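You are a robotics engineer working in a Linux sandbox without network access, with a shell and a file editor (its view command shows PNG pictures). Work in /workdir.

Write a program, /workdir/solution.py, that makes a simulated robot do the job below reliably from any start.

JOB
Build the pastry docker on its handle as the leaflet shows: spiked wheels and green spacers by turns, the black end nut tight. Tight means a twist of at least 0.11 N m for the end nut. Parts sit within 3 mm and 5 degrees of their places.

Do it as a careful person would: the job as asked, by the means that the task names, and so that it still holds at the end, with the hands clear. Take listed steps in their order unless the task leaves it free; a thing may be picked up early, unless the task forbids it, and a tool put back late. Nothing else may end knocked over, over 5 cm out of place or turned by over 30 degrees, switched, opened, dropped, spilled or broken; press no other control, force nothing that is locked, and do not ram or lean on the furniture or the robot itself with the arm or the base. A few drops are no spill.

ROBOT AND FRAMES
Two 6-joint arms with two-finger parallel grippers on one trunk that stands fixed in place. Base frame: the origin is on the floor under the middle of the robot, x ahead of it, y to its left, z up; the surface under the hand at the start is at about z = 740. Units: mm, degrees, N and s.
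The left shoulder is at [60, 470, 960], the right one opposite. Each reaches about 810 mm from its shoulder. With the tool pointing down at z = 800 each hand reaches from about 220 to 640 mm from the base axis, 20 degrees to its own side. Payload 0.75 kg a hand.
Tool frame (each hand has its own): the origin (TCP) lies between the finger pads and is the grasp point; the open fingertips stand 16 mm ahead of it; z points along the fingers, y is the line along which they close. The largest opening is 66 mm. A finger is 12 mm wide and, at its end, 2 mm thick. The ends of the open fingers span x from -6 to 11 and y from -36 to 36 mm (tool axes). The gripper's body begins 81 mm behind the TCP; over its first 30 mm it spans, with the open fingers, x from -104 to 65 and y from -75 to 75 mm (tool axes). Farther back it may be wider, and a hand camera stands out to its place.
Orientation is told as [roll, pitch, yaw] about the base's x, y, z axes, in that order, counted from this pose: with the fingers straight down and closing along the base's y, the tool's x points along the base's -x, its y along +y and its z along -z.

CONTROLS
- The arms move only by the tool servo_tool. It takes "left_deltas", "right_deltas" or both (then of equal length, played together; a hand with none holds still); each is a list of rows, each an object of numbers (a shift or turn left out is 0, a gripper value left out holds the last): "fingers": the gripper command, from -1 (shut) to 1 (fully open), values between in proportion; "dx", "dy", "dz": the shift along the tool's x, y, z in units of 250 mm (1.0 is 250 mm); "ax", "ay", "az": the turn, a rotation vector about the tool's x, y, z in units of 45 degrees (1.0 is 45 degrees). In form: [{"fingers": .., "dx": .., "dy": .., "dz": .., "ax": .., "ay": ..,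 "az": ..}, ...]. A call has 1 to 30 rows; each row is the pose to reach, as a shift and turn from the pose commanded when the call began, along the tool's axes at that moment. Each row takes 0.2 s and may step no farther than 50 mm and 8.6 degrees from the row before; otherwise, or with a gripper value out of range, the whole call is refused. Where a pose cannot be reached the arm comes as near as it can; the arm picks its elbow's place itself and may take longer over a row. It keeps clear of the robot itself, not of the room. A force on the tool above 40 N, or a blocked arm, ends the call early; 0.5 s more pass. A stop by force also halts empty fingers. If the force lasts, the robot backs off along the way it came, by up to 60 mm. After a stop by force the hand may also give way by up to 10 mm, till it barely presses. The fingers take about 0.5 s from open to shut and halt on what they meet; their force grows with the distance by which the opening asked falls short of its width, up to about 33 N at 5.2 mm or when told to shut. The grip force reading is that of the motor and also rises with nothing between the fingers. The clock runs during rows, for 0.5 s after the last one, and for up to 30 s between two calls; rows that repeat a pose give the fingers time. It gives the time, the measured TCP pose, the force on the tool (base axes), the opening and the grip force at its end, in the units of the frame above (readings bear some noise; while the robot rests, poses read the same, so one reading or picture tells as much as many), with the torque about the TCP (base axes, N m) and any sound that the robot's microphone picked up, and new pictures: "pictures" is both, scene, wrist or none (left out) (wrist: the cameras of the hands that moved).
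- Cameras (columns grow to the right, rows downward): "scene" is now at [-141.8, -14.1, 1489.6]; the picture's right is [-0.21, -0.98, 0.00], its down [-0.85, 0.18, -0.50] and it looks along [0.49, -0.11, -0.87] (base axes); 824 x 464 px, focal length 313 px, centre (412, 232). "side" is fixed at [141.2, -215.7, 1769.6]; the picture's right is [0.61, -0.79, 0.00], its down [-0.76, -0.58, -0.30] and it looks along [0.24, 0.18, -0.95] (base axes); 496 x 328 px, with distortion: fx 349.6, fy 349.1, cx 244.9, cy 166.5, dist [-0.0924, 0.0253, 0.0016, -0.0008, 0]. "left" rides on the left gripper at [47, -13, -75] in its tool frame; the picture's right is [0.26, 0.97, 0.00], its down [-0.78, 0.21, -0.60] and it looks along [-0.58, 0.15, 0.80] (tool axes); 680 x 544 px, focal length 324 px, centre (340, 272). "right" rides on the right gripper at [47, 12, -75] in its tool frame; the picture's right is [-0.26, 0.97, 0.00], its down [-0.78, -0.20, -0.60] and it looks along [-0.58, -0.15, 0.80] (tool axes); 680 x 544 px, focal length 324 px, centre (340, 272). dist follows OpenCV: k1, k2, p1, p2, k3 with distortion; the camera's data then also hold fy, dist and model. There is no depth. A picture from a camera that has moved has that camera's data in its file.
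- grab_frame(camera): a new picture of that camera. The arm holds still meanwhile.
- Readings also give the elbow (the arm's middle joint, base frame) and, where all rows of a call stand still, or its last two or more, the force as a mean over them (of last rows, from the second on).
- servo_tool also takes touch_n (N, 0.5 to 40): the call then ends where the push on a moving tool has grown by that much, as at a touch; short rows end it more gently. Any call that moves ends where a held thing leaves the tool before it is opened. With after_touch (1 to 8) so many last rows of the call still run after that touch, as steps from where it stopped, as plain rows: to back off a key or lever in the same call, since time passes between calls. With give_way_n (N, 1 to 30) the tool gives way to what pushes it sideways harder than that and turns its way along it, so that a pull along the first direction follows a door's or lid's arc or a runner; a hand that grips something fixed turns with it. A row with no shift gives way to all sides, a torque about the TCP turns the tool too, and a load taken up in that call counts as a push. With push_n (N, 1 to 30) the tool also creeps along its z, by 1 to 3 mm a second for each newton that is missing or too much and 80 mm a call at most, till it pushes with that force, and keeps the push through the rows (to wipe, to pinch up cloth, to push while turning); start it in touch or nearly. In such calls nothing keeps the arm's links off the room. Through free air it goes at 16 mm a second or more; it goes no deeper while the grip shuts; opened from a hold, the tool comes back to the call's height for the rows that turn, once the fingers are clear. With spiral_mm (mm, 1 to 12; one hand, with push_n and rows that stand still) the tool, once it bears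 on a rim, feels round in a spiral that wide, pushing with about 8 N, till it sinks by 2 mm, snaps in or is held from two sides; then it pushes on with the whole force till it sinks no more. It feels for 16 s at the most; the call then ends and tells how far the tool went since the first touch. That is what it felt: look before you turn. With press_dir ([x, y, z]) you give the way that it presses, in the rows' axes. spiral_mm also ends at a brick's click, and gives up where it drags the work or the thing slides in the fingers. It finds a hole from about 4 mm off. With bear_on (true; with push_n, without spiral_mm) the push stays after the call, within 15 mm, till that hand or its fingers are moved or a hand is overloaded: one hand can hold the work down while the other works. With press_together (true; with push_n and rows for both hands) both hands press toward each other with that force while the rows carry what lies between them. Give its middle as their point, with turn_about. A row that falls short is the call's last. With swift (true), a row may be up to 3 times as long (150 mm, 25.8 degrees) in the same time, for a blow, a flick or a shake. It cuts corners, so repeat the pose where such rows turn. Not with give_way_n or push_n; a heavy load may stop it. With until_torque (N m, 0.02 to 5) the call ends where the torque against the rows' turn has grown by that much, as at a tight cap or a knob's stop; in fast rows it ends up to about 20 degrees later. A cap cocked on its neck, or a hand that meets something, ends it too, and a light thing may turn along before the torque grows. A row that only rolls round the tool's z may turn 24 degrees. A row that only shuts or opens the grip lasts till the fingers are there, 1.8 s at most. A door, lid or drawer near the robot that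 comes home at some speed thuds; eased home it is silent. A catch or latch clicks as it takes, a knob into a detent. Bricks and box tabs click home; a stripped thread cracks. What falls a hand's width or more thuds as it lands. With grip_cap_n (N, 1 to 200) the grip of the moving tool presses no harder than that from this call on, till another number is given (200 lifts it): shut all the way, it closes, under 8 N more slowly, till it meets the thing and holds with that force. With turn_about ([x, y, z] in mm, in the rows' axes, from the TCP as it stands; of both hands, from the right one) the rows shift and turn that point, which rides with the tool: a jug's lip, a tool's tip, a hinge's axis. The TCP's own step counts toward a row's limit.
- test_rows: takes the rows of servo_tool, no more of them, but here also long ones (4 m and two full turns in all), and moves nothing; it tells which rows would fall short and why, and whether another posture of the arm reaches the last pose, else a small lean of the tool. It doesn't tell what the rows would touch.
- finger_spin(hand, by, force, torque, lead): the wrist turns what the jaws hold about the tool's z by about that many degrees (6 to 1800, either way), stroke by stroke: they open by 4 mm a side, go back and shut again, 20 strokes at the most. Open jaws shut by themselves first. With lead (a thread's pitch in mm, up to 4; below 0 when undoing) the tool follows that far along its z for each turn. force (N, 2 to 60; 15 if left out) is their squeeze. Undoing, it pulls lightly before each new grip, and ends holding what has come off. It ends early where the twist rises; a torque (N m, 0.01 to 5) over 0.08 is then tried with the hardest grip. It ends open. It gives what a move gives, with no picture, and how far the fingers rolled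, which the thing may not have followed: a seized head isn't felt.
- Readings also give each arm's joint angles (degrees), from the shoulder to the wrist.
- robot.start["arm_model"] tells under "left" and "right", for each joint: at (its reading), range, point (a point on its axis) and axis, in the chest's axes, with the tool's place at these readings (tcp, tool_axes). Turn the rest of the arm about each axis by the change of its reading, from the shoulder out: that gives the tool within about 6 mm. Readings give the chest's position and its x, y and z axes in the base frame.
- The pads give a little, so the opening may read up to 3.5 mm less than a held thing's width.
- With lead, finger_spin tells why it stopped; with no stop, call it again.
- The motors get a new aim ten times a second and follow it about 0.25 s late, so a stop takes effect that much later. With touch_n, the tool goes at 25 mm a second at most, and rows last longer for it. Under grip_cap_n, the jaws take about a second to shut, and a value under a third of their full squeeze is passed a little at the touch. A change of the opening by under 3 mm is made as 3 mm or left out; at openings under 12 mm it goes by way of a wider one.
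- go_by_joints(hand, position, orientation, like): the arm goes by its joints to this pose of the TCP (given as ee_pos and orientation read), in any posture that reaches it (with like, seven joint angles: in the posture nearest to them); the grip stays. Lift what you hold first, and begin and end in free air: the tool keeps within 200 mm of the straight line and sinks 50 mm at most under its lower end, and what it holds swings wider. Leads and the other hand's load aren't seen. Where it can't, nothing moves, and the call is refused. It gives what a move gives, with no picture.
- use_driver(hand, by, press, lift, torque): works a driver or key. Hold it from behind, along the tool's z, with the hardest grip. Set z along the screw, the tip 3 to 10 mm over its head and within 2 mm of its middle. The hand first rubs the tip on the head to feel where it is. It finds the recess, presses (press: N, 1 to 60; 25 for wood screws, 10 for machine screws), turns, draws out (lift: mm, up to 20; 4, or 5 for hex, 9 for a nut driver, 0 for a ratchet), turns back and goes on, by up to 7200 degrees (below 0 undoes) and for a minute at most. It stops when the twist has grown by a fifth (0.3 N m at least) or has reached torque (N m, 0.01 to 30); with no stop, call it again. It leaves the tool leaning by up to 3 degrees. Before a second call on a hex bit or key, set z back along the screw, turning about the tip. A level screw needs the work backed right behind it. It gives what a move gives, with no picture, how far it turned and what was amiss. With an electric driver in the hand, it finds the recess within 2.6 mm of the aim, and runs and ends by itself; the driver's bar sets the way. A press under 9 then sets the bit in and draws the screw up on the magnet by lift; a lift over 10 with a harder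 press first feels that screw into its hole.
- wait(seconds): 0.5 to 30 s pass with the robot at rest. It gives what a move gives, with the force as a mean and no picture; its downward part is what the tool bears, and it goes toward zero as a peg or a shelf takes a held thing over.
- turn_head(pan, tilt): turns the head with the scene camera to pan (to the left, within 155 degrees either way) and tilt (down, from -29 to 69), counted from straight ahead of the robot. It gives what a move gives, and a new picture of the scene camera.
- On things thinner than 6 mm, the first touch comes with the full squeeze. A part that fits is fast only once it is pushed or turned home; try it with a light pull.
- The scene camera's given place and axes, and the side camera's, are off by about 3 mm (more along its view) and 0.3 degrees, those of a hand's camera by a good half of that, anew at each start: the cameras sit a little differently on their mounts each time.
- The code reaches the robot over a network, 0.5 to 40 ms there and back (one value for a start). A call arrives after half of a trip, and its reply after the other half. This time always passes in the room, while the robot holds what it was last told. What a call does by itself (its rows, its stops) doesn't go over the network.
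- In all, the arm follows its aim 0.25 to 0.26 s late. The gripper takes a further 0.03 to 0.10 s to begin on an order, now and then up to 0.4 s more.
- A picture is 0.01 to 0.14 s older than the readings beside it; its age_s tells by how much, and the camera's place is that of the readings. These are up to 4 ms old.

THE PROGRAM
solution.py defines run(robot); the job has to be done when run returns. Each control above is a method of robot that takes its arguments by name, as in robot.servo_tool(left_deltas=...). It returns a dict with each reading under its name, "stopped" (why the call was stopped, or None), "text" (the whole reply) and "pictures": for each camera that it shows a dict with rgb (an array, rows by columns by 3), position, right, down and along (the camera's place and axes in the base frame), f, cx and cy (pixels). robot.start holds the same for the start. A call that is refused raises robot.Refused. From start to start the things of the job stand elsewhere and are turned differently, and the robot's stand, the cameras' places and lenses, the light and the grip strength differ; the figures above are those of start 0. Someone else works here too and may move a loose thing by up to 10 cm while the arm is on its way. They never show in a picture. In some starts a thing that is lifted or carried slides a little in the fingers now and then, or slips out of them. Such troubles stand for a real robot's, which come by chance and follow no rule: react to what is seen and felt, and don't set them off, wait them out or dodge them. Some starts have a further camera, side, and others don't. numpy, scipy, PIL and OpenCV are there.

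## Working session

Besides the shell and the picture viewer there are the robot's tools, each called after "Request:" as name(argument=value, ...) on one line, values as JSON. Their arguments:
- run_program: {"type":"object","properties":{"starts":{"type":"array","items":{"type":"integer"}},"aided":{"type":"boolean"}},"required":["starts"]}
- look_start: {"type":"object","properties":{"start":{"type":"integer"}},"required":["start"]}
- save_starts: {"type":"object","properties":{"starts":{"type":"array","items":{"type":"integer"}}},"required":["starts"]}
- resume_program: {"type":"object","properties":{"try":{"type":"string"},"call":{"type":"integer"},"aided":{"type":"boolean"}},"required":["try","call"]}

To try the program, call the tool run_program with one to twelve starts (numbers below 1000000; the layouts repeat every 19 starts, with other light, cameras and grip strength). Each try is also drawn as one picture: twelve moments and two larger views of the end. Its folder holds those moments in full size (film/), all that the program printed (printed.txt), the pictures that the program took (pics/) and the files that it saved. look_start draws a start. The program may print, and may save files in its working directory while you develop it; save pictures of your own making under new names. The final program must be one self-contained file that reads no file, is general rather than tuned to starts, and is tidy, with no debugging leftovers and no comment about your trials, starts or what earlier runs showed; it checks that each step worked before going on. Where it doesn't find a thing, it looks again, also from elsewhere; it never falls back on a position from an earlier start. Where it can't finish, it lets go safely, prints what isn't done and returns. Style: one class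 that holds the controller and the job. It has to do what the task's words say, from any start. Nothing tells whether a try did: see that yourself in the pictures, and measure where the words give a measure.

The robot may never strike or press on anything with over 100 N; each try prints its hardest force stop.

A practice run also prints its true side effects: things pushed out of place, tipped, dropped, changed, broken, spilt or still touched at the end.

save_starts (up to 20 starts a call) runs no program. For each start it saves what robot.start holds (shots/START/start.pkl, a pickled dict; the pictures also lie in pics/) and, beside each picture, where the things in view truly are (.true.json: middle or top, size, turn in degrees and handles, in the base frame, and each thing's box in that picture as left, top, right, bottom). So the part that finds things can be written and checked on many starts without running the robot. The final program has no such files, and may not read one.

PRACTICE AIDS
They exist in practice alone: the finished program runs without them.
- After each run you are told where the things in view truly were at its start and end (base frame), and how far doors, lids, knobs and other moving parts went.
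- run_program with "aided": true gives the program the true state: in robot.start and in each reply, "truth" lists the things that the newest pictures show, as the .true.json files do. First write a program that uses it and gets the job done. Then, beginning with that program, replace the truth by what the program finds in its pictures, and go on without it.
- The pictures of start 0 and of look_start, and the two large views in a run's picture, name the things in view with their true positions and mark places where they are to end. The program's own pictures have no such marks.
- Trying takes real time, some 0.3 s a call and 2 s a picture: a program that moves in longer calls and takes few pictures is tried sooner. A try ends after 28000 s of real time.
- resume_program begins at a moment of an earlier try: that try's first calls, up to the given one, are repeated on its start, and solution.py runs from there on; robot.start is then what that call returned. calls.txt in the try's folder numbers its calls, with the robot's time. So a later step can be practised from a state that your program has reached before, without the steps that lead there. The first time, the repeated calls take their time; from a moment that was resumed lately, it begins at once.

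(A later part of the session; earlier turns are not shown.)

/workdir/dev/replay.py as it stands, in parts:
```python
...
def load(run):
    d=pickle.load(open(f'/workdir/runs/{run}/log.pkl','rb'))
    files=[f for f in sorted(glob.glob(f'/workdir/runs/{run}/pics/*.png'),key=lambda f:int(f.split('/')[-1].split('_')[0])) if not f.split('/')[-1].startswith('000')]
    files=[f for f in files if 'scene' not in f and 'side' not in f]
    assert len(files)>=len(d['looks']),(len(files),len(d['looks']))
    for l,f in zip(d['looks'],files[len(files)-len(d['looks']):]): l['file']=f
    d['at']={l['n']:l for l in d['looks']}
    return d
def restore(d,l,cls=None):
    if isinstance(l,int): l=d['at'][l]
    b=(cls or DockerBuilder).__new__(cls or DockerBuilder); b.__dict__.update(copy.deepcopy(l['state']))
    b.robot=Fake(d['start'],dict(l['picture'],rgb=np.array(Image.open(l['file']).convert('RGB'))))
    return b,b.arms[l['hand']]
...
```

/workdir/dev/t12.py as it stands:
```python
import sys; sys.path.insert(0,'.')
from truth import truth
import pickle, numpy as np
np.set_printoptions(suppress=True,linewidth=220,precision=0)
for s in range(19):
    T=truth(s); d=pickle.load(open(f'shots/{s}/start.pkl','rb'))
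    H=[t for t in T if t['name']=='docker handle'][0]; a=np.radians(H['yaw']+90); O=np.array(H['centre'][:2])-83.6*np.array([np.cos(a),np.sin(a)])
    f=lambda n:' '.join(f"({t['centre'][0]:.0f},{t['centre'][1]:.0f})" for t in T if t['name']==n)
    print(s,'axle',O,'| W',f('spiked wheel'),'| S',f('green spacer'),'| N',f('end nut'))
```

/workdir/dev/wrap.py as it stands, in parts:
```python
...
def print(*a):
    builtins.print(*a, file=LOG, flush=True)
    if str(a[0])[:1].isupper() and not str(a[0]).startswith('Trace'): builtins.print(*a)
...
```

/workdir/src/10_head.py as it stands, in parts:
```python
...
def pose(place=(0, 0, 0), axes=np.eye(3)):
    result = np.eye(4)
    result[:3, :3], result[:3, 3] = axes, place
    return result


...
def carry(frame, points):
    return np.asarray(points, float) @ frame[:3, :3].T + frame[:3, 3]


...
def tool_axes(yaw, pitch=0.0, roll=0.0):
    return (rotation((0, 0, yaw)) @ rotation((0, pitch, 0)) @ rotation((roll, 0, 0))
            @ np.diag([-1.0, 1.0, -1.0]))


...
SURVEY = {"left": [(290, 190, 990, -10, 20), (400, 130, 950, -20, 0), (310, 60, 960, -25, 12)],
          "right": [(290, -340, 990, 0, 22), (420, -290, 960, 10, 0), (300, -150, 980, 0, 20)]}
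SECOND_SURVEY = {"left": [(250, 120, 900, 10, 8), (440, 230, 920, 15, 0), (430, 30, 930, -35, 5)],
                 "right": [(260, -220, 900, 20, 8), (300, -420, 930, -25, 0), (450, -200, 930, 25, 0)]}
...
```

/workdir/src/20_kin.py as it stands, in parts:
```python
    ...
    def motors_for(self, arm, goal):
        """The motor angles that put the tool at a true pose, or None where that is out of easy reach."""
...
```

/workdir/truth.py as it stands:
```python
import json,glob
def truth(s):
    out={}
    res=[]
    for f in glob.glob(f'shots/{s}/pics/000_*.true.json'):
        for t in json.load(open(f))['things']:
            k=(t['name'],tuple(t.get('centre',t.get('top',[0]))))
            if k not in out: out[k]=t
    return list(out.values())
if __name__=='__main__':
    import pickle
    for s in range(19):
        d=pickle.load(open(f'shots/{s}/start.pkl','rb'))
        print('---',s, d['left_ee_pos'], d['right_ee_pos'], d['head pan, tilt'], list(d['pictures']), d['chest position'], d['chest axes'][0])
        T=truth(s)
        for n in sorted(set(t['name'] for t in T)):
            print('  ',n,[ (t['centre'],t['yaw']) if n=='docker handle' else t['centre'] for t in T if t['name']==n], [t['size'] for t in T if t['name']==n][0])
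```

```bash
cd /workdir && cat src/40_plan.py src/50_job.py
```

```text
    # ------------------------------------------------------------ planning

    def clearance(self, arm, tool, opening, besides=None):
        """How far the hand, its load and the forearm stay from all things but one part."""
        fingers = np.vstack([(body[:, None] * share + body * (1 - share)).reshape(-1, 3)
                             for body in finger_bodies(opening) for share in (0.15, 0.4)])
        load = carry(arm.held.grip, drum(arm.held.kind)) if arm.held else np.zeros((0, 3))
        wrist = carry(tool, arm.wrist)
        forearm = np.linspace(wrist, (wrist + arm.shoulder) / 2, 12) - (0, 0, 40)
        points = np.vstack([carry(tool, np.vstack([HAND, fingers, load])), forearm])
        gaps = [gap_to_box(points, DECK) - 5]
        for part in self.parts:
            if part is not besides:
                offset, kind = points - self.place_of(part), KINDS[part.kind]
                gaps.append(np.hypot(np.maximum(np.hypot(offset[:, 0], offset[:, 1]) - kind.radius, 0),
                                     np.maximum(offset[:, 2] - kind.height, 0)).min())
        if self.cradle_found:
            local = carry(inverse(self.cradle()), points)
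            gaps += [gap_to_box(local, body) for body in CRADLE + self.handle_bodies()]
            foot = max(LEAFLET_FOOT, carry(inverse(self.cradle()), tool[:3, 3])[0] + 45)
            gaps.append((foot + LEAFLET_LEAN * local[:, 2] - local[:, 0]).min())
        return min(gaps)

    @staticmethod
    def grasp_pose(name, place, yaw, pitch):
        """The tool's pose with the fingertips just over the table, on either side of a part."""
        axes = tool_axes(yaw, pitch)
        height = TABLE + 1.0 - (box((-0.4, 9.4), (0,), (FINGERTIP,)) @ axes[2]).min()
        across = KINDS[name].seat - 0.06 * pitch
        along = (TABLE + 5 - height - across * axes[2, 0]) / axes[2, 2]
        return pose((*(place - axes @ (across, 0, along))[:2], height), axes)

    def grasp_cost(self, arm, name, tool, besides=None):
        """What a cramped or stretched grasp costs; endless where it cannot be done."""
        if self.motors_for(arm, tool) is None or self.motors_for(arm, nudged(tool, (0, 0, HOVER))) is None:
            return np.inf
        room = self.clearance(arm, tool, KINDS[name].opening, besides)
        stretch = np.linalg.norm(carry(tool, arm.wrist) - arm.shoulder)
        return np.inf if room < 3 else 4 * max(0, 14 - room) + max(0, stretch - 570)

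    def plan_grasp(self, part, former=None):
        """The cheapest way to take a part, or None. Only an upright right hand goes on to the axle."""
        yaws = np.arange(-90.0, 91, 15)
        if part.kind == "wheel":
            yaws = np.arange(-90.0, 91, 30) + part.yaw % 30 - 15      # each finger between two spikes
        options = []
        for arm in self.arms.values():
            for pitch in (0, 12, -12, 22, -22, 30, -30, -36):
                for yaw in yaws:
                    direct = arm.hand == "right" and pitch == 0
                    cost = (0 if direct else 35) + 0.8 * abs(pitch) + 0.12 * abs(yaw + 25 * arm.side * (not direct))
                    if former and former.arm is arm and former.pitch == pitch and abs(former.yaw - yaw) < 10:
                        cost -= 12
                    options.append(Record(part=part, arm=arm, yaw=yaw, pitch=pitch, direct=direct, cost=cost))
        best = Record(cost=np.inf)
        for option in sorted(options, key=lambda option: option.cost):
            if option.cost >= best.cost:
                break
            option.tool = self.grasp_pose(part.kind, self.place_of(part), option.yaw, option.pitch)
            option.cost += self.grasp_cost(option.arm, part.kind, option.tool, part)
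            best = min(best, option, key=lambda option: option.cost)
        return best if np.isfinite(best.cost) else None

    def plan_relay(self, arm, yaw, pitch):
        """Where to set a held part down so that the right hand can take it upright."""
        name, best = arm.held.kind, (np.inf, None)
        places = box(np.arange(262, 480, 15), np.arange(-330, 40, 15), (TABLE,))
        ways = np.linalg.norm(places - self.tool(arm)[:3, 3], axis=1) / 20
        for way, place in sorted(zip(ways, places), key=lambda option: option[0]):
            if way >= best[0]:
                break
            tool = self.grasp_pose(name, place, yaw, pitch)
            cost = way + self.grasp_cost(self.arms["right"], name, self.grasp_pose(name, place, 0, 0))
            cost += self.grasp_cost(arm, name, tool) if cost < best[0] else 0
            best = min(best, (cost, place), key=lambda option: option[0])
        if best[1] is None:
            raise Setback(f"there is no free place to set a {name} down")
        return best[1]

    def overhead(self, arm, tool):
        """The pose above this one at the height of travel, drawn in where the arm is too short."""
        raised = nudged(tool, (0, 0, max(0.0, TRAVEL_HEIGHT - tool[2, 3])))
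        wrist = carry(raised, arm.wrist) - arm.shoulder
        return nudged(raised, -wrist * (1, 1, 0) * max(0.0, 1.1 - 1.1 * 585 / np.linalg.norm(wrist)))

    def travel(self, arm, goal):
        """Takes the tool to a pose: directly where the way is clear, else over the top of everything."""
        ends = [self.motors_for(arm, tool) for tool in (goal, self.overhead(arm, goal))]
        if ends[0] is None or ends[1] is None:
            raise Setback(f"the {arm.hand} arm cannot reach that far")
        path = self.sweep(arm, arm.motors, ends[0], 25)
        if min(self.clearance(arm, self.tool(arm, motors), arm.opening) for motors in path) < 12:
            path = self.line(arm, arm.motors, self.overhead(arm, self.tool(arm)), 25)
            path += self.sweep(arm, path[-1], ends[1], 30)
            path += self.line(arm, path[-1], goal, 25)
        self.follow(arm, path, settle=1)

    def make_room(self, arm):
        """Parks the other arm on its own side."""
        other = self.arms["left" if arm.hand == "right" else "right"]
        parked = pose((270, 340 * other.side, 980), tool_axes(0))
        if np.linalg.norm(difference(self.tool(other), parked)[:3]) > 40:
            self.follow(other, self.line(other, other.motors, self.overhead(other, self.tool(other)), 25))
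            self.travel(other, parked)

    # ------------------------------------------------------------ fetching a part

    def survey(self, hand, places):
        """Looks the table over from a few places."""
        arm = self.arms[hand]
        self.make_room(arm)
        for x, y, z, yaw, pitch in places[hand]:
            self.travel(arm, pose((x, y, z), tool_axes(yaw, pitch)))
            self.look(arm)

    def choose(self, name):
        """The best grasp of any part of a kind. What may be a drawing on the leaflet needs a second sighting."""
        depth = inverse(self.cradle())[0]
        grasps = [self.plan_grasp(part) for part in self.parts if part.kind == name and part.failures < 3
                  and (part.seen > 1 or depth @ np.r_[self.place_of(part), 1] < LEAFLET_FOOT - 50)]
        return min((grasp for grasp in grasps if grasp), default=None,
                   key=lambda grasp: grasp.cost + 30 * grasp.part.failures + 100 / (1 + grasp.part.seen) ** 2)

    def find(self, name):
        """A grasp of a part of a kind, if need be after looking the table over again."""
        grasp = self.choose(name)
        for places in (SURVEY, SECOND_SURVEY):
            for hand in reversed(HANDS) if name == "wheel" else HANDS:
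                if not grasp:
                    self.survey(hand, places)
                    grasp = self.choose(name)
        if not grasp:
            raise Setback(f"no {name} was found within reach")
        return grasp

    def pick(self, grasp):
        """Takes a part off the table, looking at it twice on the way. Returns the grasp that holds it."""
        part, arm, kind = grasp.part, grasp.arm, KINDS[grasp.part.kind]
        part.failures += 1
        self.make_room(arm)
        for height in (HOVER, kind.height + 14):
            self.travel(arm, nudged(grasp.tool, (0, 0, height)))
            if not any(other is part for other in self.look(arm).parts):
                raise Setback(f"the {part.kind} is not where it was seen")
            grasp = self.plan_grasp(part, grasp)
            if not grasp or grasp.arm is not arm:
                raise Setback(f"the {part.kind} cannot be taken from here")
            if abs(arm.opening - kind.opening) > 3:
                self.set_fingers(arm, kind.opening)
        self.place_exactly(arm, nudged(grasp.tool, (0, 0, kind.height + 14)), (2.5, 6))
        self.slide(arm, grasp.tool, 6)
        if self.tool(arm)[2, 3] - grasp.tool[2, 3] > 6:
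            raise Setback(f"the fingers do not get down beside the {part.kind}")
        self.place_exactly(arm, grasp.tool, (kind.play, 1.0))
        grip = inverse(self.tool(arm)) @ pose(self.place_of(part), rotation((0, 0, part.yaw)))
        self.take_hold(arm, part.kind, grip)
        self.drop_part(part)
        self.slide(arm, nudged(grasp.tool, (0, 0, 35)), 10, settle=1)
        self.see_held(arm, self.snap(arm))
        return grasp

    def take_hold(self, arm, name, grip):
        self.set_fingers(arm, 0)
        if abs(arm.opening + 1.5 - 2 * KINDS[name].radius) > 4:
            raise Setback(f"the fingers did not close on the {name}")
        arm.held = Record(kind=name, grip=nudged(grip, (0, -grip[1, 3], 0)))

    def let_go(self, arm, opening):
        held, arm.held = arm.held, None
        self.set_fingers(arm, opening)
        return held and self.tool(arm) @ held.grip

    def set_down(self, arm):
        """Sets the held part down where the right hand can take it upright."""
        name = arm.held.kind
        axes = self.tool(arm)[:3, :3]
        yaw, pitch = heading(axes[:, 1]) - 90, np.degrees(np.arcsin(axes[2, 0]))
        place = self.plan_relay(arm, yaw, pitch)
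        axes = tool_axes(yaw, pitch)
        self.travel(arm, pose(place + (0, 0, 35) - axes @ arm.held.grip[:3, 3], axes))
        self.see_held(arm, self.look(arm))
        goal = pose(place - axes @ arm.held.grip[:3, 3], axes)
        self.slide(arm, goal, 6)
        self.place_exactly(arm, goal, (5, 1), tries=3)
        self.let_go(arm, KINDS[name].opening)
        self.add_part(name, place)
        self.slide(arm, nudged(goal, (0, 0, HOVER)), settle=1)
        self.look(arm)

    def fetch(self, name):
        """Gets a part of a kind into the upright right hand."""
        for _ in range(3):
            grasp = self.pick(self.find(name))
            if grasp.direct:
                return
            self.set_down(grasp.arm)
        raise Setback(f"the right hand cannot take the {name} upright")

    # ------------------------------------------------------------ at the axle

    def on_axle(self, height):
        """The point of the axle's line at a height over the table."""
        return carry(self.cradle(), (0, 0, height)) + self.tip * min(1.0, height / AXLE_TIP)

    def over_axle(self, arm, height, yaw=None):
        """The right hand's pose that has the held part, or one that it might hold, round the axle."""
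        grip = arm.held.grip[:3, 3] if arm.held else (4, 0, FINGERTIP + 1)
        axes = tool_axes(self.state[14] + 15 if yaw is None else yaw)
        return pose(self.on_axle(height) - axes @ grip, axes)

    def go_to_axle(self, arm, goal):
        """Brings the hand to the axle, and with the posture the joint errors that were measured there."""
        self.travel(arm, goal)
        self.state[arm.errors], self.state[12:15] = self.state_at_axle[arm.errors], self.state_at_axle[12:15]

    def measure_axle(self):
        """Measures the cradle from the posture in which the right hand works at it."""
        arm = self.arms["right"]
        self.make_room(arm)
        shown = []
        for height in (50, 24, 8):
            self.travel(arm, self.over_axle(arm, AXLE_TIP + height))
            shown.append(self.look(arm).shows_cradle)
        self.state_at_axle = self.state[:15].copy()
        return any(shown[1:])

    def beside_tip(self, arm, yaw, aside=(38, 9.5)):
        """The pose from which the camera looks straight down on the tip, past the held part."""
        axes = self.over_axle(arm, AXLE_TIP, yaw)[:3, :3]
        return pose(self.on_axle(AXLE_TIP + 7) - axes @ (*aside, arm.held.grip[2, 3]), axes)

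    def meet_tip(self, arm, yaw, within, depth):
        """Lines the held part up with the tip by sight and lowers it that far past the tip's end."""
        for aside in ((38, 9.5), (36, 20), (36, -3)):
            self.place_exactly(arm, self.beside_tip(arm, yaw, aside), (3, 3))
            view = self.snap(arm)
            if self.see_held(arm, view) and self.see_tip(arm, view):
                break
        else:
            raise Setback(f"the {arm.held.kind} and the axle's tip cannot be made out")
        goal = self.over_axle(arm, AXLE_TIP + 3.5, yaw)
        goal = nudged(goal, difference(self.tool(arm), self.tool(arm, self.dip(arm, 3.5)))[:3] * (1, 1, 0))
        self.slide(arm, nudged(goal, (0, 0, 1.5)), 12)
        self.place_exactly(arm, goal, (within, 1.5), tries=12)
        self.follow(arm, [self.dip(arm, self.height_of_held(arm) - AXLE_TIP + depth)])

    def height_of_held(self, arm):
        return (self.tool(arm) @ arm.held.grip)[2, 3] - TABLE

    def thread(self, arm):
        """Lowers the held part along the axle on to the stack and lets go of it."""
        self.go_to_axle(arm, self.beside_tip(arm, None))
        low = max(self.stack_top() + 2, LOWEST_RELEASE)
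        for _ in range(4):
            self.meet_tip(arm, None, 1.1, 7)
            if self.height_of_held(arm) < AXLE_TIP - 3.5:
                self.slide(arm, self.over_axle(arm, low), 9)
                if self.height_of_held(arm) < low + 4:
                    self.let_go(arm, FULL_OPENING)
                    return
            self.slide(arm, self.over_axle(arm, AXLE_TIP + 9), 12)
        raise Setback(f"the {arm.held.kind} does not go on the axle")

    def is_on_stack(self, name):
        """Looks whether a part of a kind has come to lie on top of the stack."""
        arm = self.arms["right"]
        for yaw in (15, -15):
            self.place_exactly(arm, self.over_axle(arm, AXLE_TIP + 10, self.state[14] + yaw), (12, 6))
            if self.see_on_stack(arm, self.snap(arm), name):
                return True
        return False

    # ------------------------------------------------------------ the nut

    def start_nut(self, arm):
        """Sets the held nut on the tip and gives it a first turn, until its thread has caught."""
        self.go_to_axle(arm, self.over_axle(arm, AXLE_TIP + 16))
        for _ in range(5):
            self.place_exactly(arm, self.over_axle(arm, AXLE_TIP + 9, self.yaw_of(arm)), (8, 3))
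            self.roll(arm, -STROKE, 23)
            self.meet_tip(arm, self.yaw_of(arm), 0.5, 2.3)
            self.roll(arm, STROKE, 11, until_torque=0.1)
            if self.holds_fast(arm):
                return
        raise Setback("the nut's thread does not catch")

    def yaw_of(self, arm):
        return heading(self.tool(arm)[:3, 1]) - 90

    def holds_fast(self, arm):
        """Pulls lightly on the nut: if its thread has caught, the wheels come along."""
        height, before = self.height_of_held(arm), self.snap(arm)
        for _ in range(4):
            if self.height_of_held(arm) < height + 2.5:
                self.follow(arm, [self.dip(arm, self.height_of_held(arm) - height - 4)])
        if not self.came_along(arm, before, self.snap(arm)):
            return False
        self.follow(arm, [self.dip(arm, self.height_of_held(arm) - height)])
        return True

    def regrip_nut(self, arm, angle):
        """Lets go of the nut, turns the wrist back, finds the nut and takes it round its middle."""
        nut = self.let_go(arm, KINDS["nut"].opening)
        self.roll(arm, angle, 23)
        for _ in range(3):
            seen = self.see_between_fingers(arm, self.snap(arm), "nut", nut)
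            nut = nut if seen is None else seen
            axes = tool_axes(self.yaw_of(arm))
            goal = pose(np.r_[nut[:2, 3], TABLE + NUT_SEAT] - axes @ (KINDS["nut"].seat, 0, FINGERTIP), axes)
            self.place_exactly(arm, goal, (0.9, 1.3))
            if seen is not None:
                break
        self.take_hold(arm, "nut", inverse(self.tool(arm)) @ nut)
        return nut[2, 3] - TABLE

    def tighten_nut(self, arm):
        """Runs the nut down stroke by stroke, then measures its twist in small steps. Returns that twist."""
        idle = []
        for _ in range(16):
            height = self.regrip_nut(arm, -STROKE)
            if height < NUT_SEAT + 2 and idle:
                twists = []
                while len(twists) < 8 and min(twists[-2:] or [0]) < TWIST + 0.06 or len(twists) < 2:
                    self.roll(arm, arm.command[5] + 3, 3)
                    twists.append(arm.twist - np.median(idle))
                    if min(twists[-2:]) < 0.04 and len(twists) > 1:
                        break
                if min(twists[-2:]) >= TWIST + 0.06:
                    return min(twists[-2:])
            if not self.roll(arm, STROKE, 11, until_torque=0.1):
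                idle.append(arm.twist)
        raise Setback("the nut does not get tight")

    # ------------------------------------------------------------ the whole job

    def recover(self):
        """After a setback: sets down what a hand still holds, opens the hands and raises them."""
        for arm in self.arms.values():
            if arm.held:
                self.slide(arm, self.overhead(arm, self.tool(arm)))
                self.set_down(arm)
            elif self.tool(arm)[2, 3] < TRAVEL_HEIGHT - 10:
                if arm.fingers < -0.9:
                    self.set_fingers(arm, 50)
                self.slide(arm, nudged(self.tool(arm), (0, 0, 40)), settle=1)
                self.look(arm)

    def put_on(self, name):
        """Puts the next part on the axle, trying again after each setback."""
        arm = self.arms["right"]
        for _ in range(8):
            try:
                self.recover() if _ else None
                self.fetch(name)
                if name == "nut":
                    return self.start_nut(arm)
                self.thread(arm)
            except Setback as setback:
                print(f"Setback: {setback}.")
            near = np.linalg.norm(self.tool(arm)[:2, 3] - self.on_axle(AXLE_TIP)[:2]) < 25
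            if near and name != "nut" and not arm.held and self.is_on_stack(name):
                return self.stack.append(name)
        raise Setback(f"the {name} could not be put on")

    def build(self):
        for hand in reversed(HANDS):
            self.survey(hand, SURVEY)
        self.measure_axle()
        for name in ORDER:
            self.put_on(name)
        arm = self.arms["right"]
        twist = self.tighten_nut(arm)
        self.let_go(arm, FULL_OPENING)
        self.slide(arm, nudged(self.tool(arm), (0, 0, 60)))
        print(f"Built, twist {twist:.2f} N m")


def run(robot):
    DockerBuilder(robot).build()
```

```bash
cd /workdir && cat dev/wrap.py && cat dev/last.sh && ls dev runs | head -150
```

```text
# ---------------------------------------------------------------- development wrapper
import pickle, copy, time, traceback
import builtins
LOG = open('log.txt', 'w')
def print(*a):
    builtins.print(*a, file=LOG, flush=True)
    if str(a[0])[:1].isupper() and not str(a[0]).startswith('Trace'): builtins.print(*a)
np.set_printoptions(suppress=True, linewidth=220, precision=1)
NAME = {'spiked wheel': 'wheel', 'green spacer': 'spacer', 'end nut': 'nut'}


class Spy:
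    def __init__(s, robot):
        s.robot, s.start, s.Refused, s.n, s.truth, s.log = robot, robot.start, robot.Refused, 0, robot.start.get('truth'), []

    def __getattr__(s, name):
        def call(**kw):
            s.n += 1
            reply = getattr(s.robot, name)(**kw)
            if name == 'grab_frame':
                s.truth = reply.get('truth'); s.picture = reply['pictures']
            elif name not in ('servo_tool',) or reply['stopped'] or 'sound' in reply or 'heard' in reply['text']:
                print(f'  [{s.n}] {name}', {k: v for k, v in kw.items() if 'deltas' not in k}, 'stopped:', reply['stopped'], '|', ' / '.join(l for l in reply['text'].split('\n') if not l.startswith(('left_', 'right_', 'chest', 'head', 'clock')))[:600])
            s.log.append((s.n, name, kw, {k: v for k, v in reply.items() if k not in ('pictures',)}))
            return reply
        return call


class Dev(DockerBuilder):
    def __init__(s, robot):
        s.looks = []; s.depth = 0
        super().__init__(Spy(robot))

    def say(s, *a):
        print(f"[{s.robot.n} t={s.reply['clock']:.0f}]", *a)

    def snapshot(s):
        return copy.deepcopy({k: v for k, v in s.__dict__.items() if k not in ('robot', 'looks', 'reply')})

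    def snap(s, arm):
        before = s.snapshot()
        view = super().snap(arm)
        picture = s.robot.picture[arm.hand]
        s.looks.append(dict(n=s.robot.n, hand=arm.hand, state=before, truth=s.robot.truth, picture={k: v for k, v in picture.items() if k != 'rgb'}))
        return view

    def flying(s):
        if not any(a.held for a in s.arms.values()): return ''
        c = [t for t in s.robot.log[-1][3].get('truth') or [] if t['name'] in NAME and t['centre'][2] > 750]
        return max(c, key=lambda t: t['centre'][2])['centre'] if c else ''

    def true_cradle(s):
        for t in s.robot.truth or []:
            if t['name'] == 'docker handle':
                a = np.radians(t['yaw'] + 90)
                return np.r_[np.array(t['centre'][:2]) - 83.6 * np.array([np.cos(a), np.sin(a)]), t['yaw'] + 90]

    def look(s, arm):
        before = s.tool(arm); t0 = time.process_time()
        view = super().look(arm)
        text = ''
        for p in view.parts:
            c = [s.place_of(p)[:2] - t['centre'][:2] for t in s.robot.truth or [] if NAME.get(t['name']) == p.kind]
            text += ' ' + p.kind[0] + (str(np.round(min(c, key=np.linalg.norm)).astype(int)) if c else '')
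        c = s.true_cradle()
        s.say('look', arm.hand, 'at', s.tool(arm)[:3, 3], 'moved', difference(s.tool(arm), before), 'cradle', view.shows_cradle, '' if c is None else s.state[12:15] - c, text, 'map', ''.join(sorted(p.kind[0] for p in s.parts)), f'{time.process_time() - t0:.1f}s')
        return view

    def see_held(s, arm, view):
        before = arm.held.grip
        ok = super().see_held(arm, view)
        s.say('  held', ok, s.held_score and round(s.held_score, 2), arm.held.grip[:3, 3] if arm.held else None, 'change', difference(arm.held.grip, before) if arm.held else None, 'opening', arm.opening)
        return ok

    def see_tip(s, arm, view):
        r = super().see_tip(arm, view)
        s.say('  tip', s.tip, r, np.round(np.array(s.tip_score, float) * 100), [(t['centre'], t.get('tilt')) for t in s.robot.truth or [] if t['name'] == 'docker handle'])
        return r

    def follow(s, arm, path, settle=0):
        goal = s.tool(arm, path[-1]); n = len(path)
        r = super().follow(arm, path, settle)
        if VERBOSE: s.say('  move', arm.hand, n, 'to', goal[:3, 3], 'miss', difference(s.tool(arm), goal), 'F', arm.force, s.flying())
        return r

    def see_on_stack(s, arm, view, name):
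        r = super().see_on_stack(arm, view, name)
        s.say('  stack', name, r, np.round(s.stack_score, 2).tolist())
        return r

    def came_along(s, *a):
        r = super().came_along(*a)
        s.say('  along', r, np.round(s.along_score, 3).tolist(), s.nut())
        return r

    def nut(s):
        return [(t['centre'], t['yaw'], t.get('tilt')) for t in s.reply.get('truth') or [] if t['name'] in ('end nut', 'docker handle')]

    def roll(s, arm, angle, pace, **options):
        r = super().roll(arm, angle, pace, **options)
        s.say('  roll', round(angle, 1), pace, options or '', 'j6', round(arm.motors[5], 1), 'tool', s.tool(arm)[:3, 3], 'Fz', arm.force[2], 'Tz', s.reply['right_wrist_torque'][2], 'open', arm.opening, arm.squeeze, r or '', s.nut())
        return r

    def set_fingers(s, arm, opening):
        r = super().set_fingers(arm, opening)
        if VERBOSE or opening == 0: s.say('  fingers', arm.hand, opening, '->', arm.opening, arm.squeeze, 'F', arm.force, s.reply['stopped'] or '')
        return r

    def pick(s, grasp):
        s.say('PICK', grasp.part.kind, s.place_of(grasp.part)[:2], grasp.arm.hand, f'yaw {grasp.yaw:.0f} pitch {grasp.pitch} cost {grasp.cost:.0f}')
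        r = super().pick(grasp)
        s.say('picked' if r else 'PICK FAILED')
        return r


def announce(name):
    def method(s, *a, **k):
        s.say(name.upper())
        r = getattr(DockerBuilder, name)(s, *a, **k)
        if r is not None: s.say(name, '->', r)
        return r
    setattr(Dev, name, method)


for _name in ('set_down', 'thread', 'start_nut', 'regrip_nut', 'tighten_nut', 'survey', 'recover'):
    announce(_name)
VERBOSE = True


def run(robot):
    b = Dev(robot)
    try:
        b.build()
    except Exception:
        print(traceback.format_exc()); builtins.print(traceback.format_exc()[-200:])
    finally:
        pickle.dump(dict(looks=b.looks, log=b.robot.log, final=b.snapshot(), start={k: v for k, v in robot.start.items()}), open('log.pkl', 'wb'))


def resumed(robot, run, n):
    """A builder in the state that it had before picture n of an earlier try."""
    d = pickle.load(open(f'/workdir/runs/{run}/log.pkl', 'rb'))
    b = Dev.__new__(Dev)
    b.__dict__.update([l for l in d['looks'] if l['n'] == n][0]['state'])
    b.robot = Spy(robot); b.looks = []; b.robot.n = n - 1
    b.robot.log.append((0, 'start', {}, {k: v for k, v in robot.start.items() if k != 'pictures'}))
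    b.note(robot.start)
    for hand, arm in b.arms.items():
        if not hasattr(arm, 'command'):
            arm.command = b.solve(arm, commanded(run, n - 1, hand), arm.motors); arm.trim = np.zeros(6)
    return b


def finish(b):
    pickle.dump(dict(looks=b.looks, log=b.robot.log, final=b.snapshot(), start=None), open('log.pkl', 'wb'))

def commanded(run, upto, hand='right'):
    d = pickle.load(open(f'/workdir/runs/{run}/log.pkl', 'rb'))
    cmd = DockerBuilder.read_pose(d['start'], hand)
    for n, name, kw, r in d['log']:
        if n > upto: break
        rows = kw.get(hand + '_deltas')
        if rows:
            w = rows[-1]
            cmd = cmd @ pose([250 * w.get(k, 0) for k in ('dx', 'dy', 'dz')], rotation([45 * w.get(k, 0) for k in ('ax', 'ay', 'az')]))
        if name == 'servo_tool' and r['stopped']: cmd = DockerBuilder.read_pose(r, hand)
    return cmd


#!/bin/sh
cat $(ls -d /workdir/runs/* | tail -1)/log.txt | sed 's/  */ /g; s/\.0,/,/g; s/\.0\]/]/g' | cut -c1-${1:-300}
dev:
V3.pkl
V5.pkl
base.py
cam.py
core.py
e1.py
e2.py
e3.py
edge.py
fr.pkl
kin.py
last.sh
replay.py
sheet.py
statics.py
t1.py
t10.py
t11.py
t12.py
t13.py
t14.py
t15.py
t16.py
t17.py
t18.py
t19.py
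t2.py
t20.py
t21.py
t22.py
t23.py
t24.py
t25.py
t26.py
t27.py
t3.py
t4.py
t5.py
t6.py
t7.py
t8.py
t9.py
why.py
wrap.py
x1.py
x2.py
x3.py
x4.py
x5.py
x6.py

runs:
002_start3
003_start0
004_start0
004_start1
004_start2
005_start0
006_start0
007_start0
007_start1
008_start1
009_start1
010_start1
011_start1
012_start1
013_start1
014_start1
015_start1
015_start2
015_start3
015_start5
```

```bash
cd /workdir && wc -l runs/015_start*/log.txt && ls runs/015_start2 && cat dev/replay.py dev/why.py dev/x6.py
```

```text
   520 runs/015_start1/log.txt
   459 runs/015_start2/log.txt
   441 runs/015_start3/log.txt
   477 runs/015_start5/log.txt
  1897 total
calls.txt
film
film.png
log.pkl
log.txt
pics
printed.txt
solution.py
import sys,glob,pickle,copy,time; sys.path.insert(0,'/workdir/dev'); sys.path.insert(0,'/workdir')
from core import *
from PIL import Image
np.set_printoptions(suppress=True,linewidth=220,precision=2)
NAME={'spiked wheel':'wheel','green spacer':'spacer','end nut':'nut'}
class Fake:
    def __init__(s,start,picture=None,hand=None): s.start=start; s.picture=picture; s.hand=hand
    def grab_frame(s,camera): return {'pictures':{camera:s.picture}}
def load(run):
    d=pickle.load(open(f'/workdir/runs/{run}/log.pkl','rb'))
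    files=[f for f in sorted(glob.glob(f'/workdir/runs/{run}/pics/*.png'),key=lambda f:int(f.split('/')[-1].split('_')[0])) if not f.split('/')[-1].startswith('000')]
    files=[f for f in files if 'scene' not in f and 'side' not in f]
    assert len(files)>=len(d['looks']),(len(files),len(d['looks']))
    for l,f in zip(d['looks'],files[len(files)-len(d['looks']):]): l['file']=f
    d['at']={l['n']:l for l in d['looks']}
    return d
def restore(d,l,cls=None):
    if isinstance(l,int): l=d['at'][l]
    b=(cls or DockerBuilder).__new__(cls or DockerBuilder); b.__dict__.update(copy.deepcopy(l['state']))
    b.robot=Fake(d['start'],dict(l['picture'],rgb=np.array(Image.open(l['file']).convert('RGB'))))
    return b,b.arms[l['hand']]
def draw(view,sets,crop=None,scale=3):
    img=cv2.resize(view.rgb.astype(np.uint8),None,fx=scale,fy=scale,interpolation=cv2.INTER_CUBIC)
    for px,col in sets:
        for p in np.atleast_2d(px): cv2.circle(img,tuple(int(v) for v in np.round(p*scale-0.5)),1,col,-1)
    if crop: img=img[crop[1]*scale:crop[3]*scale,crop[0]*scale:crop[2]*scale]
    return img
def save(imgs,name='/tmp/o.png',cols=None):
    cols=cols or len(imgs); h=max(i.shape[0] for i in imgs); w=max(i.shape[1] for i in imgs)
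    out=np.zeros((h*((len(imgs)+cols-1)//cols),w*cols,3),np.uint8)
    for k,i in enumerate(imgs): out[k//cols*h:k//cols*h+i.shape[0],k%cols*w:k%cols*w+i.shape[1]]=i
    Image.fromarray(out).save(name)
from replay import *
def why(run,ns,only=None,scale=2,half=110):
    d=load(run); imgs=[]
    for n in ns:
        b,arm=restore(d,n); v=b.snap(arm); hid=b.hand_cover(arm,v)|b.cradle_cover(v,CRADLE+b.handle_bodies(),2); t=b.table_image(v,hid); sets=[]
        for name,place,yaw in b.spot_parts(t):
            if only and name!=only: continue
            kind=KINDS[name]; distance=np.linalg.norm(place-v.camera[:3,3])
            f=b.fit(v,kind.bodies,pose(place,rotation((0,0,yaw))),kind.shade,hid,(0.05*distance,)*3+(3,3,5),(2+int(900/distance),3,2,2))
            print(n,name,place,round(distance),f and (round(float(f.support),2),f.count,f.pose[:3,3]-place))
            if f: sets.append((b.outline(v,[carry(f.pose,x) for x in kind.bodies],hid)[1],(255,0,0)))
        imgs.append(draw(v,sets,(340-half,40,340+half,300) if half else None,scale))
    save(imgs,cols=min(len(imgs),4))
if __name__=='__main__':
    why(sys.argv[1],[int(x) for x in sys.argv[2].split(',')],sys.argv[3] if len(sys.argv)>3 and sys.argv[3]!='all' else None,*[int(x) for x in sys.argv[4:]])

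def regrip(b, arm, angle):
    nut = b.tool(arm) @ arm.held.grip
    b.set_fingers(arm, 36)
    b.roll(arm, angle, 23)
    arm.held.grip = inverse(b.tool(arm)) @ nut
    b.see_held(arm, b.snap(arm))
    nut = b.tool(arm) @ arm.held.grip
    axes = tool_axes(heading(-b.tool(arm)[:3, 0]))
    goal = pose(np.r_[nut[:2, 3], TABLE + SHOULDER + 3.5] - axes @ (0.5, 0, FINGERTIP), axes)
    b.say('nut height', nut[2, 3] - TABLE - SHOULDER, 'off', difference(goal, b.tool(arm))[:3])
    b.place_exactly(arm, goal, (0.9, 1.2))
    arm.held.grip = inverse(b.tool(arm)) @ nut
    b.set_fingers(arm, 0)


def run(robot):
    np.set_printoptions(precision=2)
    b = resumed(robot, '013_start1', 335); arm = b.arms['right']
    try:
        for k in range(12):
            regrip(b, arm, -162)
            if b.roll(arm, 162, 11, until_torque=0.1): break
        regrip(b, arm, -60)
        for k in range(40):
            b.roll(arm, arm.command[5] + 1.5, 2)
            if abs(b.reply['right_wrist_torque'][2]) > 0.9: break
        b.snap(arm)
    except Exception:
        print(traceback.format_exc())
    finish(b)
```

```bash
cd /workdir && grep -v "  move\|  fingers" runs/015_start2/log.txt | sed 's/  */ /g; s/\.0,/,/g; s/\.0\]/]/g' | cut -c1-260 | sed -n '1,14p;95,160p'
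```

```text
[0 t=0] SURVEY
[4 t=5] look left at [289.2 189. 991.1] moved [-1.8 -0. 0.4 -0. 0.9 -0. ] cradle False [-368.7 148.7 5. ] w[-2 -6] map w 0.8s
[6 t=7] look left at [402. 130.2 948.3] moved [-0.3 -0.5 -0.3 -0.2 0.2 0.8] cradle False [-368.7 148.7 5. ] w[-2 -3] w[-3 -4] map ww 0.8s
[8 t=10] look left at [311.2 58.9 962.6] moved [ 0.2 0.3 -0.4 0. 0. 0. ] cradle False [-368.7 148.7 5. ] w[-3 -4] w[-2 -4] w[-2 -3] w[-2 -5] map wwww 0.9s
[8 t=10] SURVEY
[12 t=16] look right at [ 286.2 -346.2 989.2] moved [-3. -4.6 1.3 -2.4 1.7 -0.5] cradle False [-368.7 148.7 5. ] s[-9 7] s[-12 3] n[-14 3] map nsswwww 0.9s
[14 t=19] look right at [ 419.6 -289.3 956.6] moved [ 0.6 1.3 -1.2 0.7 -0.2 -0.3] cradle False [-368.7 148.7 5. ] s[-9 7] s[-11 7] n[-13 5] map nssswwww 0.8s
[16 t=22] look right at [ 303.6 -156.3 979. ] moved [ 2.9 -2.9 0.5 -1.2 -1.9 0.7] cradle True [-2.4 -1.9 -0.2] w[-2 -2] w[-1 -2] w[-1 -3] s[-3 -2] s[-3 -2] s[-3 -2] n[-4 -3] map nsssswwwww 0.9s
[18 t=24] look right at [ 371.5 -149.8 941. ] moved [ 0.1 -0.8 0.5 -0.1 0.1 0. ] cradle True [-2.7 -2.3 -0.2] w[-2 -2] s[-4 -3] s[-3 -2] s[-3 -2] map nsssswwwww 0.4s
[20 t=26] look right at [ 370.6 -150.4 914.3] moved [-0.4 -0.7 -0.1 0. 0.1 -0.1] cradle True [-3.3 -2.5 -0.3] w[-3 -3] s[-5 -3] s[-4 -2] s[-4 -2] map nsssswwwww 0.4s
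[22 t=27] look right at [ 371.3 -149.5 898.8] moved [0.1 0.1 0.1 0. 0. 0. ] cradle True [-3.4 -2.5 -0.3] w[-3 -2] s[-5 -3] s[-4 -2] s[-4 -2] map nsssswwwww 0.4s
[22 t=27] PICK wheel [394.4 -33.5] right yaw -8 pitch 0 cost 1
[24 t=31] look right at [397.5 -36.5 818. ] moved [ 0.1 -1.2 -0.2 -0. 0.1 -0.1] cradle True [-4.5 -4. -0.3] w[-3 -4] w[-3 -5] map nsssswwwww 0.4s
[26 t=32] look right at [395.6 -36.9 782. ] moved [-0.4 -0.3 0.8 0. -0. -0. ] cradle False [-4.8 -4.4 -0.3] w[-3 -6] w[-3 -4] map nsssswwwww 0.4s
[204 t=243] PICK spacer [ 290.2 -170.2] right yaw -15 pitch 0 cost 41
[206 t=246] look right at [ 296.2 -171.6 814.8] moved [ 2.2 -0.4 -1.7 -1.5 0.6 0.4] cradle True [-2. -3.5 -0.2] s[-3 -3] map nsw 0.4s
[209 t=251] look right at [ 285.5 -169.3 784.1] moved [-10.2 -0.6 1.8 1.4 -0. 0.3] cradle True [-3.7 -3.2 -0.6] map nsw 0.4s
Setback: the spacer is not where it was seen.
[209 t=251] RECOVER
[211 t=252] look right at [ 283.9 -169. 824.3] moved [-0.9 0.1 0.6 0.3 0.9 -0.2] cradle True [-4.7 -3.6 -0.7] s[-7 -2] map nsw 0.4s
[211 t=252] PICK spacer [ 290.8 -169.3] right yaw 0 pitch -22 cost 56
[213 t=254] look right at [ 292. -169.3 817.7] moved [ 0.7 -0.4 0.2 -0. 0.2 0. ] cradle True [-4.5 -3.6 -0.6] s[-7 -2] map nsw 0.4s
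[215 t=255] look right at [ 292.7 -169.5 783. ] moved [0. 0. 0. 0. 0. 0.] cradle False [-4.5 -3.6 -0.6] map nsw 0.4s
Setback: the spacer is not where it was seen.
[215 t=255] RECOVER
[217 t=257] look right at [ 293.4 -169.4 822.3] moved [ 0.4 0. -0.5 0. 0.1 0. ] cradle True [-4.5 -3.6 -0.6] s[-7 -2] map nsw 0.4s
[217 t=257] PICK spacer [ 290.9 -169. ] right yaw 0 pitch -22 cost 56
[219 t=258] look right at [ 292.7 -168.4 821.1] moved [ 0.2 -0. 0.2 0. 0. 0. ] cradle True [-4.5 -3.6 -0.6] s[-7 -2] map nsw 0.4s
[221 t=260] look right at [ 292.5 -169.8 785.8] moved [0. 0. 0. 0. 0. 0.] cradle False [-4.5 -3.6 -0.6] map nsw 0.4s
Setback: the spacer is not where it was seen.
[221 t=260] RECOVER
[223 t=262] look right at [ 292.9 -170.4 825.2] moved [ 0.2 0.1 -0.1 0. 0. 0. ] cradle True [-4.5 -3.6 -0.6] s[-7 -2] map nsw 0.4s
[223 t=262] SURVEY
[225 t=265] look right at [ 291.6 -341. 987.6] moved [ 0.8 -2.5 -1.9 -0.4 0.3 -0.9] cradle False [-4.6 -3.7 -0.6] s[-7 -2] n[-11 -5] map nsw 0.4s
[227 t=267] look right at [ 421.6 -292.6 959.7] moved [ 1.2 -0.1 2.3 -0.3 -0.3 0.4] cradle True [-4.6 -3.6 -0.6] w[-4 -5] n[-8 -5] map nsw 0.4s
[229 t=270] look right at [ 300. -151.1 978.8] moved [-0.2 1.4 -0.8 0.2 -0.2 -0.2] cradle True [-4.3 -3.6 -0.6] s[-6 -2] map nsw 0.4s
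[229 t=270] SURVEY
[233 t=275] look left at [ 295.6 189.6 1000.1] moved [ 3.9 -2.8 10.1 -1.7 -2. 0. ] cradle False [-4.1 -3.8 -0.6] n[221 312] map nnsw 0.4s
[235 t=278] look left at [397.3 130.8 948.4] moved [0. 0. 0. 0. 0. 0.] cradle False [-4.1 -3.8 -0.6] map nnsw 0.4s
[237 t=280] look left at [308.8 66.4 945.9] moved [ -1.9 4. -13.1 2. 1.6 -0.2] cradle True [-4. -3.9 -0.6] w[-3 -5] map nnsw 0.4s
[237 t=280] SURVEY
[241 t=286] look right at [ 259.1 -221.7 901.6] moved [-0.5 -0.3 1.4 -0.2 0.4 0.1] cradle True [-4. -3.9 -0.6] map nnsw 0.4s
[243 t=289] look right at [ 299.1 -416.6 931.4] moved [0. 0. 0. 0. 0. 0.] cradle False map nnsw 0.4s
[245 t=292] look right at [ 451.7 -203.8 925. ] moved [ 2.7 0.3 -2.8 -0.3 0.3 -0. ] cradle True [-4.3 -4.1 -0.7] n[-8 -5] map nnsw 0.4s
[245 t=292] SURVEY
[249 t=299] look left at [251.3 117.8 901.4] moved [0. 0. 0. 0. 0. 0.] cradle False [-4.3 -4.1 -0.7] map nnsw 0.4s
[251 t=302] look left at [440.9 229.6 919.9] moved [0. 0. 0. 0. 0. 0.] cradle False [-4.3 -4.1 -0.7] map nnsw 0.4s
Setback: the left arm cannot reach that far.
[251 t=302] RECOVER
[251 t=302] SURVEY
[255 t=307] look right at [ 288.4 -341.6 988.2] moved [-0.9 -0.4 0.1 -0.1 0.1 0.1] cradle False [-4.3 -4.1 -0.7] s[-6 -3] n[-8 -5] map nnsw 0.4s
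[257 t=309] look right at [ 418.2 -291.1 960.8] moved [-0.6 -0.3 1.1 0.1 -0.3 0. ] cradle True [-4.3 -4.1 -0.7] w[-4 -5] n[-7 -6] map nnsw 0.4s
[259 t=312] look right at [ 299. -151.6 979.4] moved [-0.3 0.4 -0.2 0.3 -0.1 -0.4] cradle True [-4.2 -4.1 -0.7] s[-6 -3] map nnsw 0.4s
[259 t=312] SURVEY
[263 t=318] look left at [ 295.4 187.9 1001.2] moved [ 6.5 -5. 11.4 -2. -2.5 0.1] cradle False [-4.1 -4.2 -0.7] n[236 303] map nnnsw 0.4s
[265 t=320] look left at [400.3 131.1 952.2] moved [0. 0. 0. 0. 0. 0.] cradle False [-4.1 -4.2 -0.7] map nnnsw 0.4s
[267 t=322] look left at [307.5 68.4 945.4] moved [ -4.3 6.5 -13. 2.5 2.1 -0.2] cradle True [-3.9 -4.4 -0.7] w[-3 -5] map nnnsw 0.4s
[267 t=322] SURVEY
[271 t=328] look right at [ 259.1 -220.7 898.8] moved [-1.5 -0.6 1. -0.1 0.2 0.3] cradle True [-3.8 -4.4 -0.7] map nnnsw 0.4s
[273 t=331] look right at [ 300.9 -418.1 931.8] moved [0. 0. 0. 0. 0. 0.] cradle False map nnnsw 0.4s
[275 t=334] look right at [ 449.6 -200. 923.2] moved [ 2.6 0.4 -3.4 -0.3 -0. -0.1] cradle True [-4. -4.5 -0.7] n[-7 -5] map nnnsw 0.4s
[275 t=334] SURVEY
[279 t=341] look left at [251.6 120.8 902.3] moved [0. 0. 0. 0. 0. 0.] cradle False [-4. -4.5 -0.7] map nnnsw 0.4s
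[281 t=344] look left at [440.6 228.5 920.6] moved [0. 0. 0. 0. 0. 0.] cradle False [-4. -4.5 -0.7] map nnnsw 0.4s
Setback: the left arm cannot reach that far.
[281 t=344] RECOVER
[281 t=344] SURVEY
[285 t=349] look right at [ 289.3 -339. 990.4] moved [-0.4 0.3 0.2 -0.1 0.2 0.2] cradle False [-3.9 -4.5 -0.7] s[-6 -3] n[-7 -5] n[-141 262] map nnnnsw 0.4s
[287 t=351] look right at [ 418.5 -292.8 960.2] moved [-0.3 -1. 1.4 0.1 -0.2 0. ] cradle True [-3.9 -4.5 -0.7] w[-3 -6] n[ 33 341] n[-7 -6] map nnnnnsw 0.4s
[289 t=354] look right at [ 299.9 -150.7 978.5] moved [-0.2 0.6 -0.2 0.3 -0.1 -0.5] cradle True [-3.8 -4.4 -0.7] s[-6 -3] map nnnnnsw 0.4s
[289 t=354] SURVEY
[293 t=360] look left at [292.9 188.5 997.9] moved [ 3.6 -3.3 8.9 -1.3 -1.7 -0.1] cradle False [-3.7 -4.6 -0.7] n[218 311] map nnnnnsw 0.4s
[295 t=362] look left at [399.4 130.2 950. ] moved [0. 0. 0. 0. 0. 0.] cradle False [-3.7 -4.6 -0.7] map nnnnnsw 0.4s
[297 t=364] look left at [308.5 64.6 947.6] moved [ -2.3 3.6 -10.7 1.6 1.4 -0. ] cradle True [-3.5 -4.7 -0.8] w[-2 -6] map nnnnsw 0.4s
[297 t=364] SURVEY
[301 t=370] look right at [ 258.1 -221.2 901.7] moved [-1.6 -1.1 0.9 -0.1 0.2 0.3] cradle True [-3.6 -4.8 -0.8] map nnnnsw 0.4s
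[303 t=373] look right at [ 299.9 -415.9 931.2] moved [0. 0. 0. 0. 0. 0.] cradle False map nnnnsw 0.4s
[305 t=377] look right at [ 452.3 -200.3 923.1] moved [ 2.8 0.3 -3.5 -0.2 0. -0. ] cradle True [-3.6 -4.8 -0.8] map nnnnsw 0.4s
[305 t=377] SURVEY
[309 t=383] look left at [250.2 118.8 901.5] moved [0. 0. 0. 0. 0. 0.] cradle False [-3.6 -4.8 -0.8] map nnnnsw 0.4s
```

```bash
cd /workdir && cat > dev/t28.py <<'E'
from replay import *
d=load('015_start2')
b,arm=restore(d,d['looks'][5])
for name,S in (('1',SURVEY),('2',SECOND_SURVEY)):
    for hand in S:
        for x,y,z,yaw,pitch in S[hand]:
            g=pose((x,y,z),tool_axes(yaw,pitch)); a=b.arms[hand]
            print(name,hand,(x,y,z,yaw,pitch),b.motors_for(a,g), np.linalg.norm(carry(g,a.wrist)-a.shoulder))
print(a.limits)
E
python3 dev/t28.py; python3 dev/t12.py | head -40
```

```text
1 left (290, 190, 990, -10, 20) [44.66 12.4  89.38 10.36 94.21 33.13] 470.3449782476001
1 left (400, 130, 950, -20, 0) [45.19 26.03 73.99 -0.84 79.36 24.38] 517.2589624858667
1 left (310, 60, 960, -25, 12) [56.25 33.62 60.19  5.35 95.86 30.57] 551.4196450725125
1 right (290, -340, 990, 0, 22) [ 22.98  -3.44 110.02   9.06  91.99  20.5 ] 395.2514953738498
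1 right (420, -290, 960, 10, 0) [26.46 10.18 95.68  0.6  72.35 14.99] 449.4673552766794
1 right (300, -150, 980, 0, 20) [45.95 17.59 83.33 14.89 91.37 43.42] 490.54654164885073
2 left (250, 120, 900, 10, 8) [ 57.97  15.81 100.59   7.25  66.22  63.74] 430.85185287448104
2 left (440, 230, 920, 15, 0) [32.47 21.45 87.28 -0.83 70.65 46.65] 477.3086038557809
2 left (430, 30, 930, -35, 5) None 615.7411740699747
2 right (260, -220, 900, 20, 8) [ 48.81   4.81 115.99   4.84  64.47  25.37] 370.801793893956
2 right (300, -420, 930, -25, 0) [ 11.64 -16.02 132.46   0.62  61.76  35.15] 298.36203569663365
2 right (450, -200, 930, 25, 0) [34.6  25.13 78.9   0.6  74.17  8.12] 503.9057259463145
[[-175.  175.]
 [-104.   70.]
 [   2.  178.]
 [-175.  175.]
 [-105.  126.]
 [-175.  175.]]
0 axle [ 397. -146.] | W (303,-153) (344,59) (469,-26) (441,111) (534,80) | S (451,-367) (265,-282) (462,-304) (381,-330) | N (529,-215)
1 axle [ 361. -111.] | W (250,-32) (336,144) (428,5) (451,119) (531,45) | S (291,-214) (339,-227) (510,-212) (238,-252) | N (433,-223)
2 axle [ 369. -149.] | W (296,-36) (312,86) (397,-31) (453,63) (504,-44) | S (298,-167) (396,-351) (352,-248) (398,-252) | N (500,-334)
3 axle [334. -92.] | W (270,73) (422,190) (409,11) (425,97) (496,-31) | S (331,-183) (394,-234) (288,-154) (258,-189) | N (484,-207)
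4 axle [ 364. -143.] | W (260,-52) (254,50) (376,-19) (429,156) (531,-21) | S (286,-164) (307,-214) (526,-216) (331,-322) | N (434,-236)
5 axle [ 292. -162.] | W (229,-117) (246,-36) (343,-65) (411,97) (451,-16) | S (377,-257) (253,-282) (403,-370) (282,-336) | N (439,-326)
6 axle [ 420. -116.] | W (329,-115) (370,48) (459,1) (532,99) (548,-19) | S (302,-181) (523,-337) (411,-190) (368,-206) | N (596,-317)
7 axle [ 412. -149.] | W (339,-58) (308,54) (433,-50) (394,124) (544,25) | S (488,-271) (469,-223) (311,-242) (501,-330) | N (556,-204)
8 axle [ 356. -127.] | W (273,-23) (321,116) (403,-28) (445,96) (521,14) | S (284,-213) (218,-242) (411,-214) (508,-284) | N (490,-228)
9 axle [ 333. -187.] | W (229,-44) (428,113) (329,-94) (443,23) (466,-73) | S (251,-297) (204,-384) (324,-266) (454,-248) | N (405,-413)
10 axle [ 371. -131.] | W (272,-117) (314,108) (417,-52) (438,97) (539,13) | S (429,-253) (374,-278) (355,-219) (530,-330) | N (535,-227)
11 axle [ 358. -235.] | W (286,-159) (227,3) (371,-75) (426,63) (473,-82) | S (461,-404) (443,-308) (368,-303) (533,-394) | N (504,-283)
12 axle [275. -80.] | W (222,10) (228,158) (329,18) (443,202) (440,47) | S (207,-103) (295,-184) (311,-247) (391,-208) | N (450,-193)
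13 axle [357. -91.] | W (258,-36) (241,76) (343,19) (493,187) (518,51) | S (327,-222) (325,-272) (334,-168) (585,-242) | N (511,-154)
14 axle [ 389. -182.] | W (282,-85) (368,7) (422,-81) (396,110) (455,28) | S (327,-242) (383,-289) (472,-259) (396,-411) | N (519,-271)
15 axle [ 361. -127.] | W (283,-83) (290,58) (405,-11) (489,168) (496,1) | S (371,-270) (346,-227) (474,-64) (250,-210) | N (473,-250)
16 axle [ 379. -129.] | W (268,-102) (319,71) (400,-19) (550,107) (520,8) | S (379,-249) (301,-260) (496,-350) (290,-349) | N (485,-227)
17 axle [ 364. -146.] | W (429,5) (289,14) (398,-77) (373,107) (514,-49) | S (264,-258) (453,-381) (466,-313) (299,-370) | N (480,-246)
18 axle [392. -95.] | W (283,-48) (331,96) (423,70) (476,215) (576,24) | S (328,-119) (512,-324) (464,-186) (424,-230) | N (526,-212)
```

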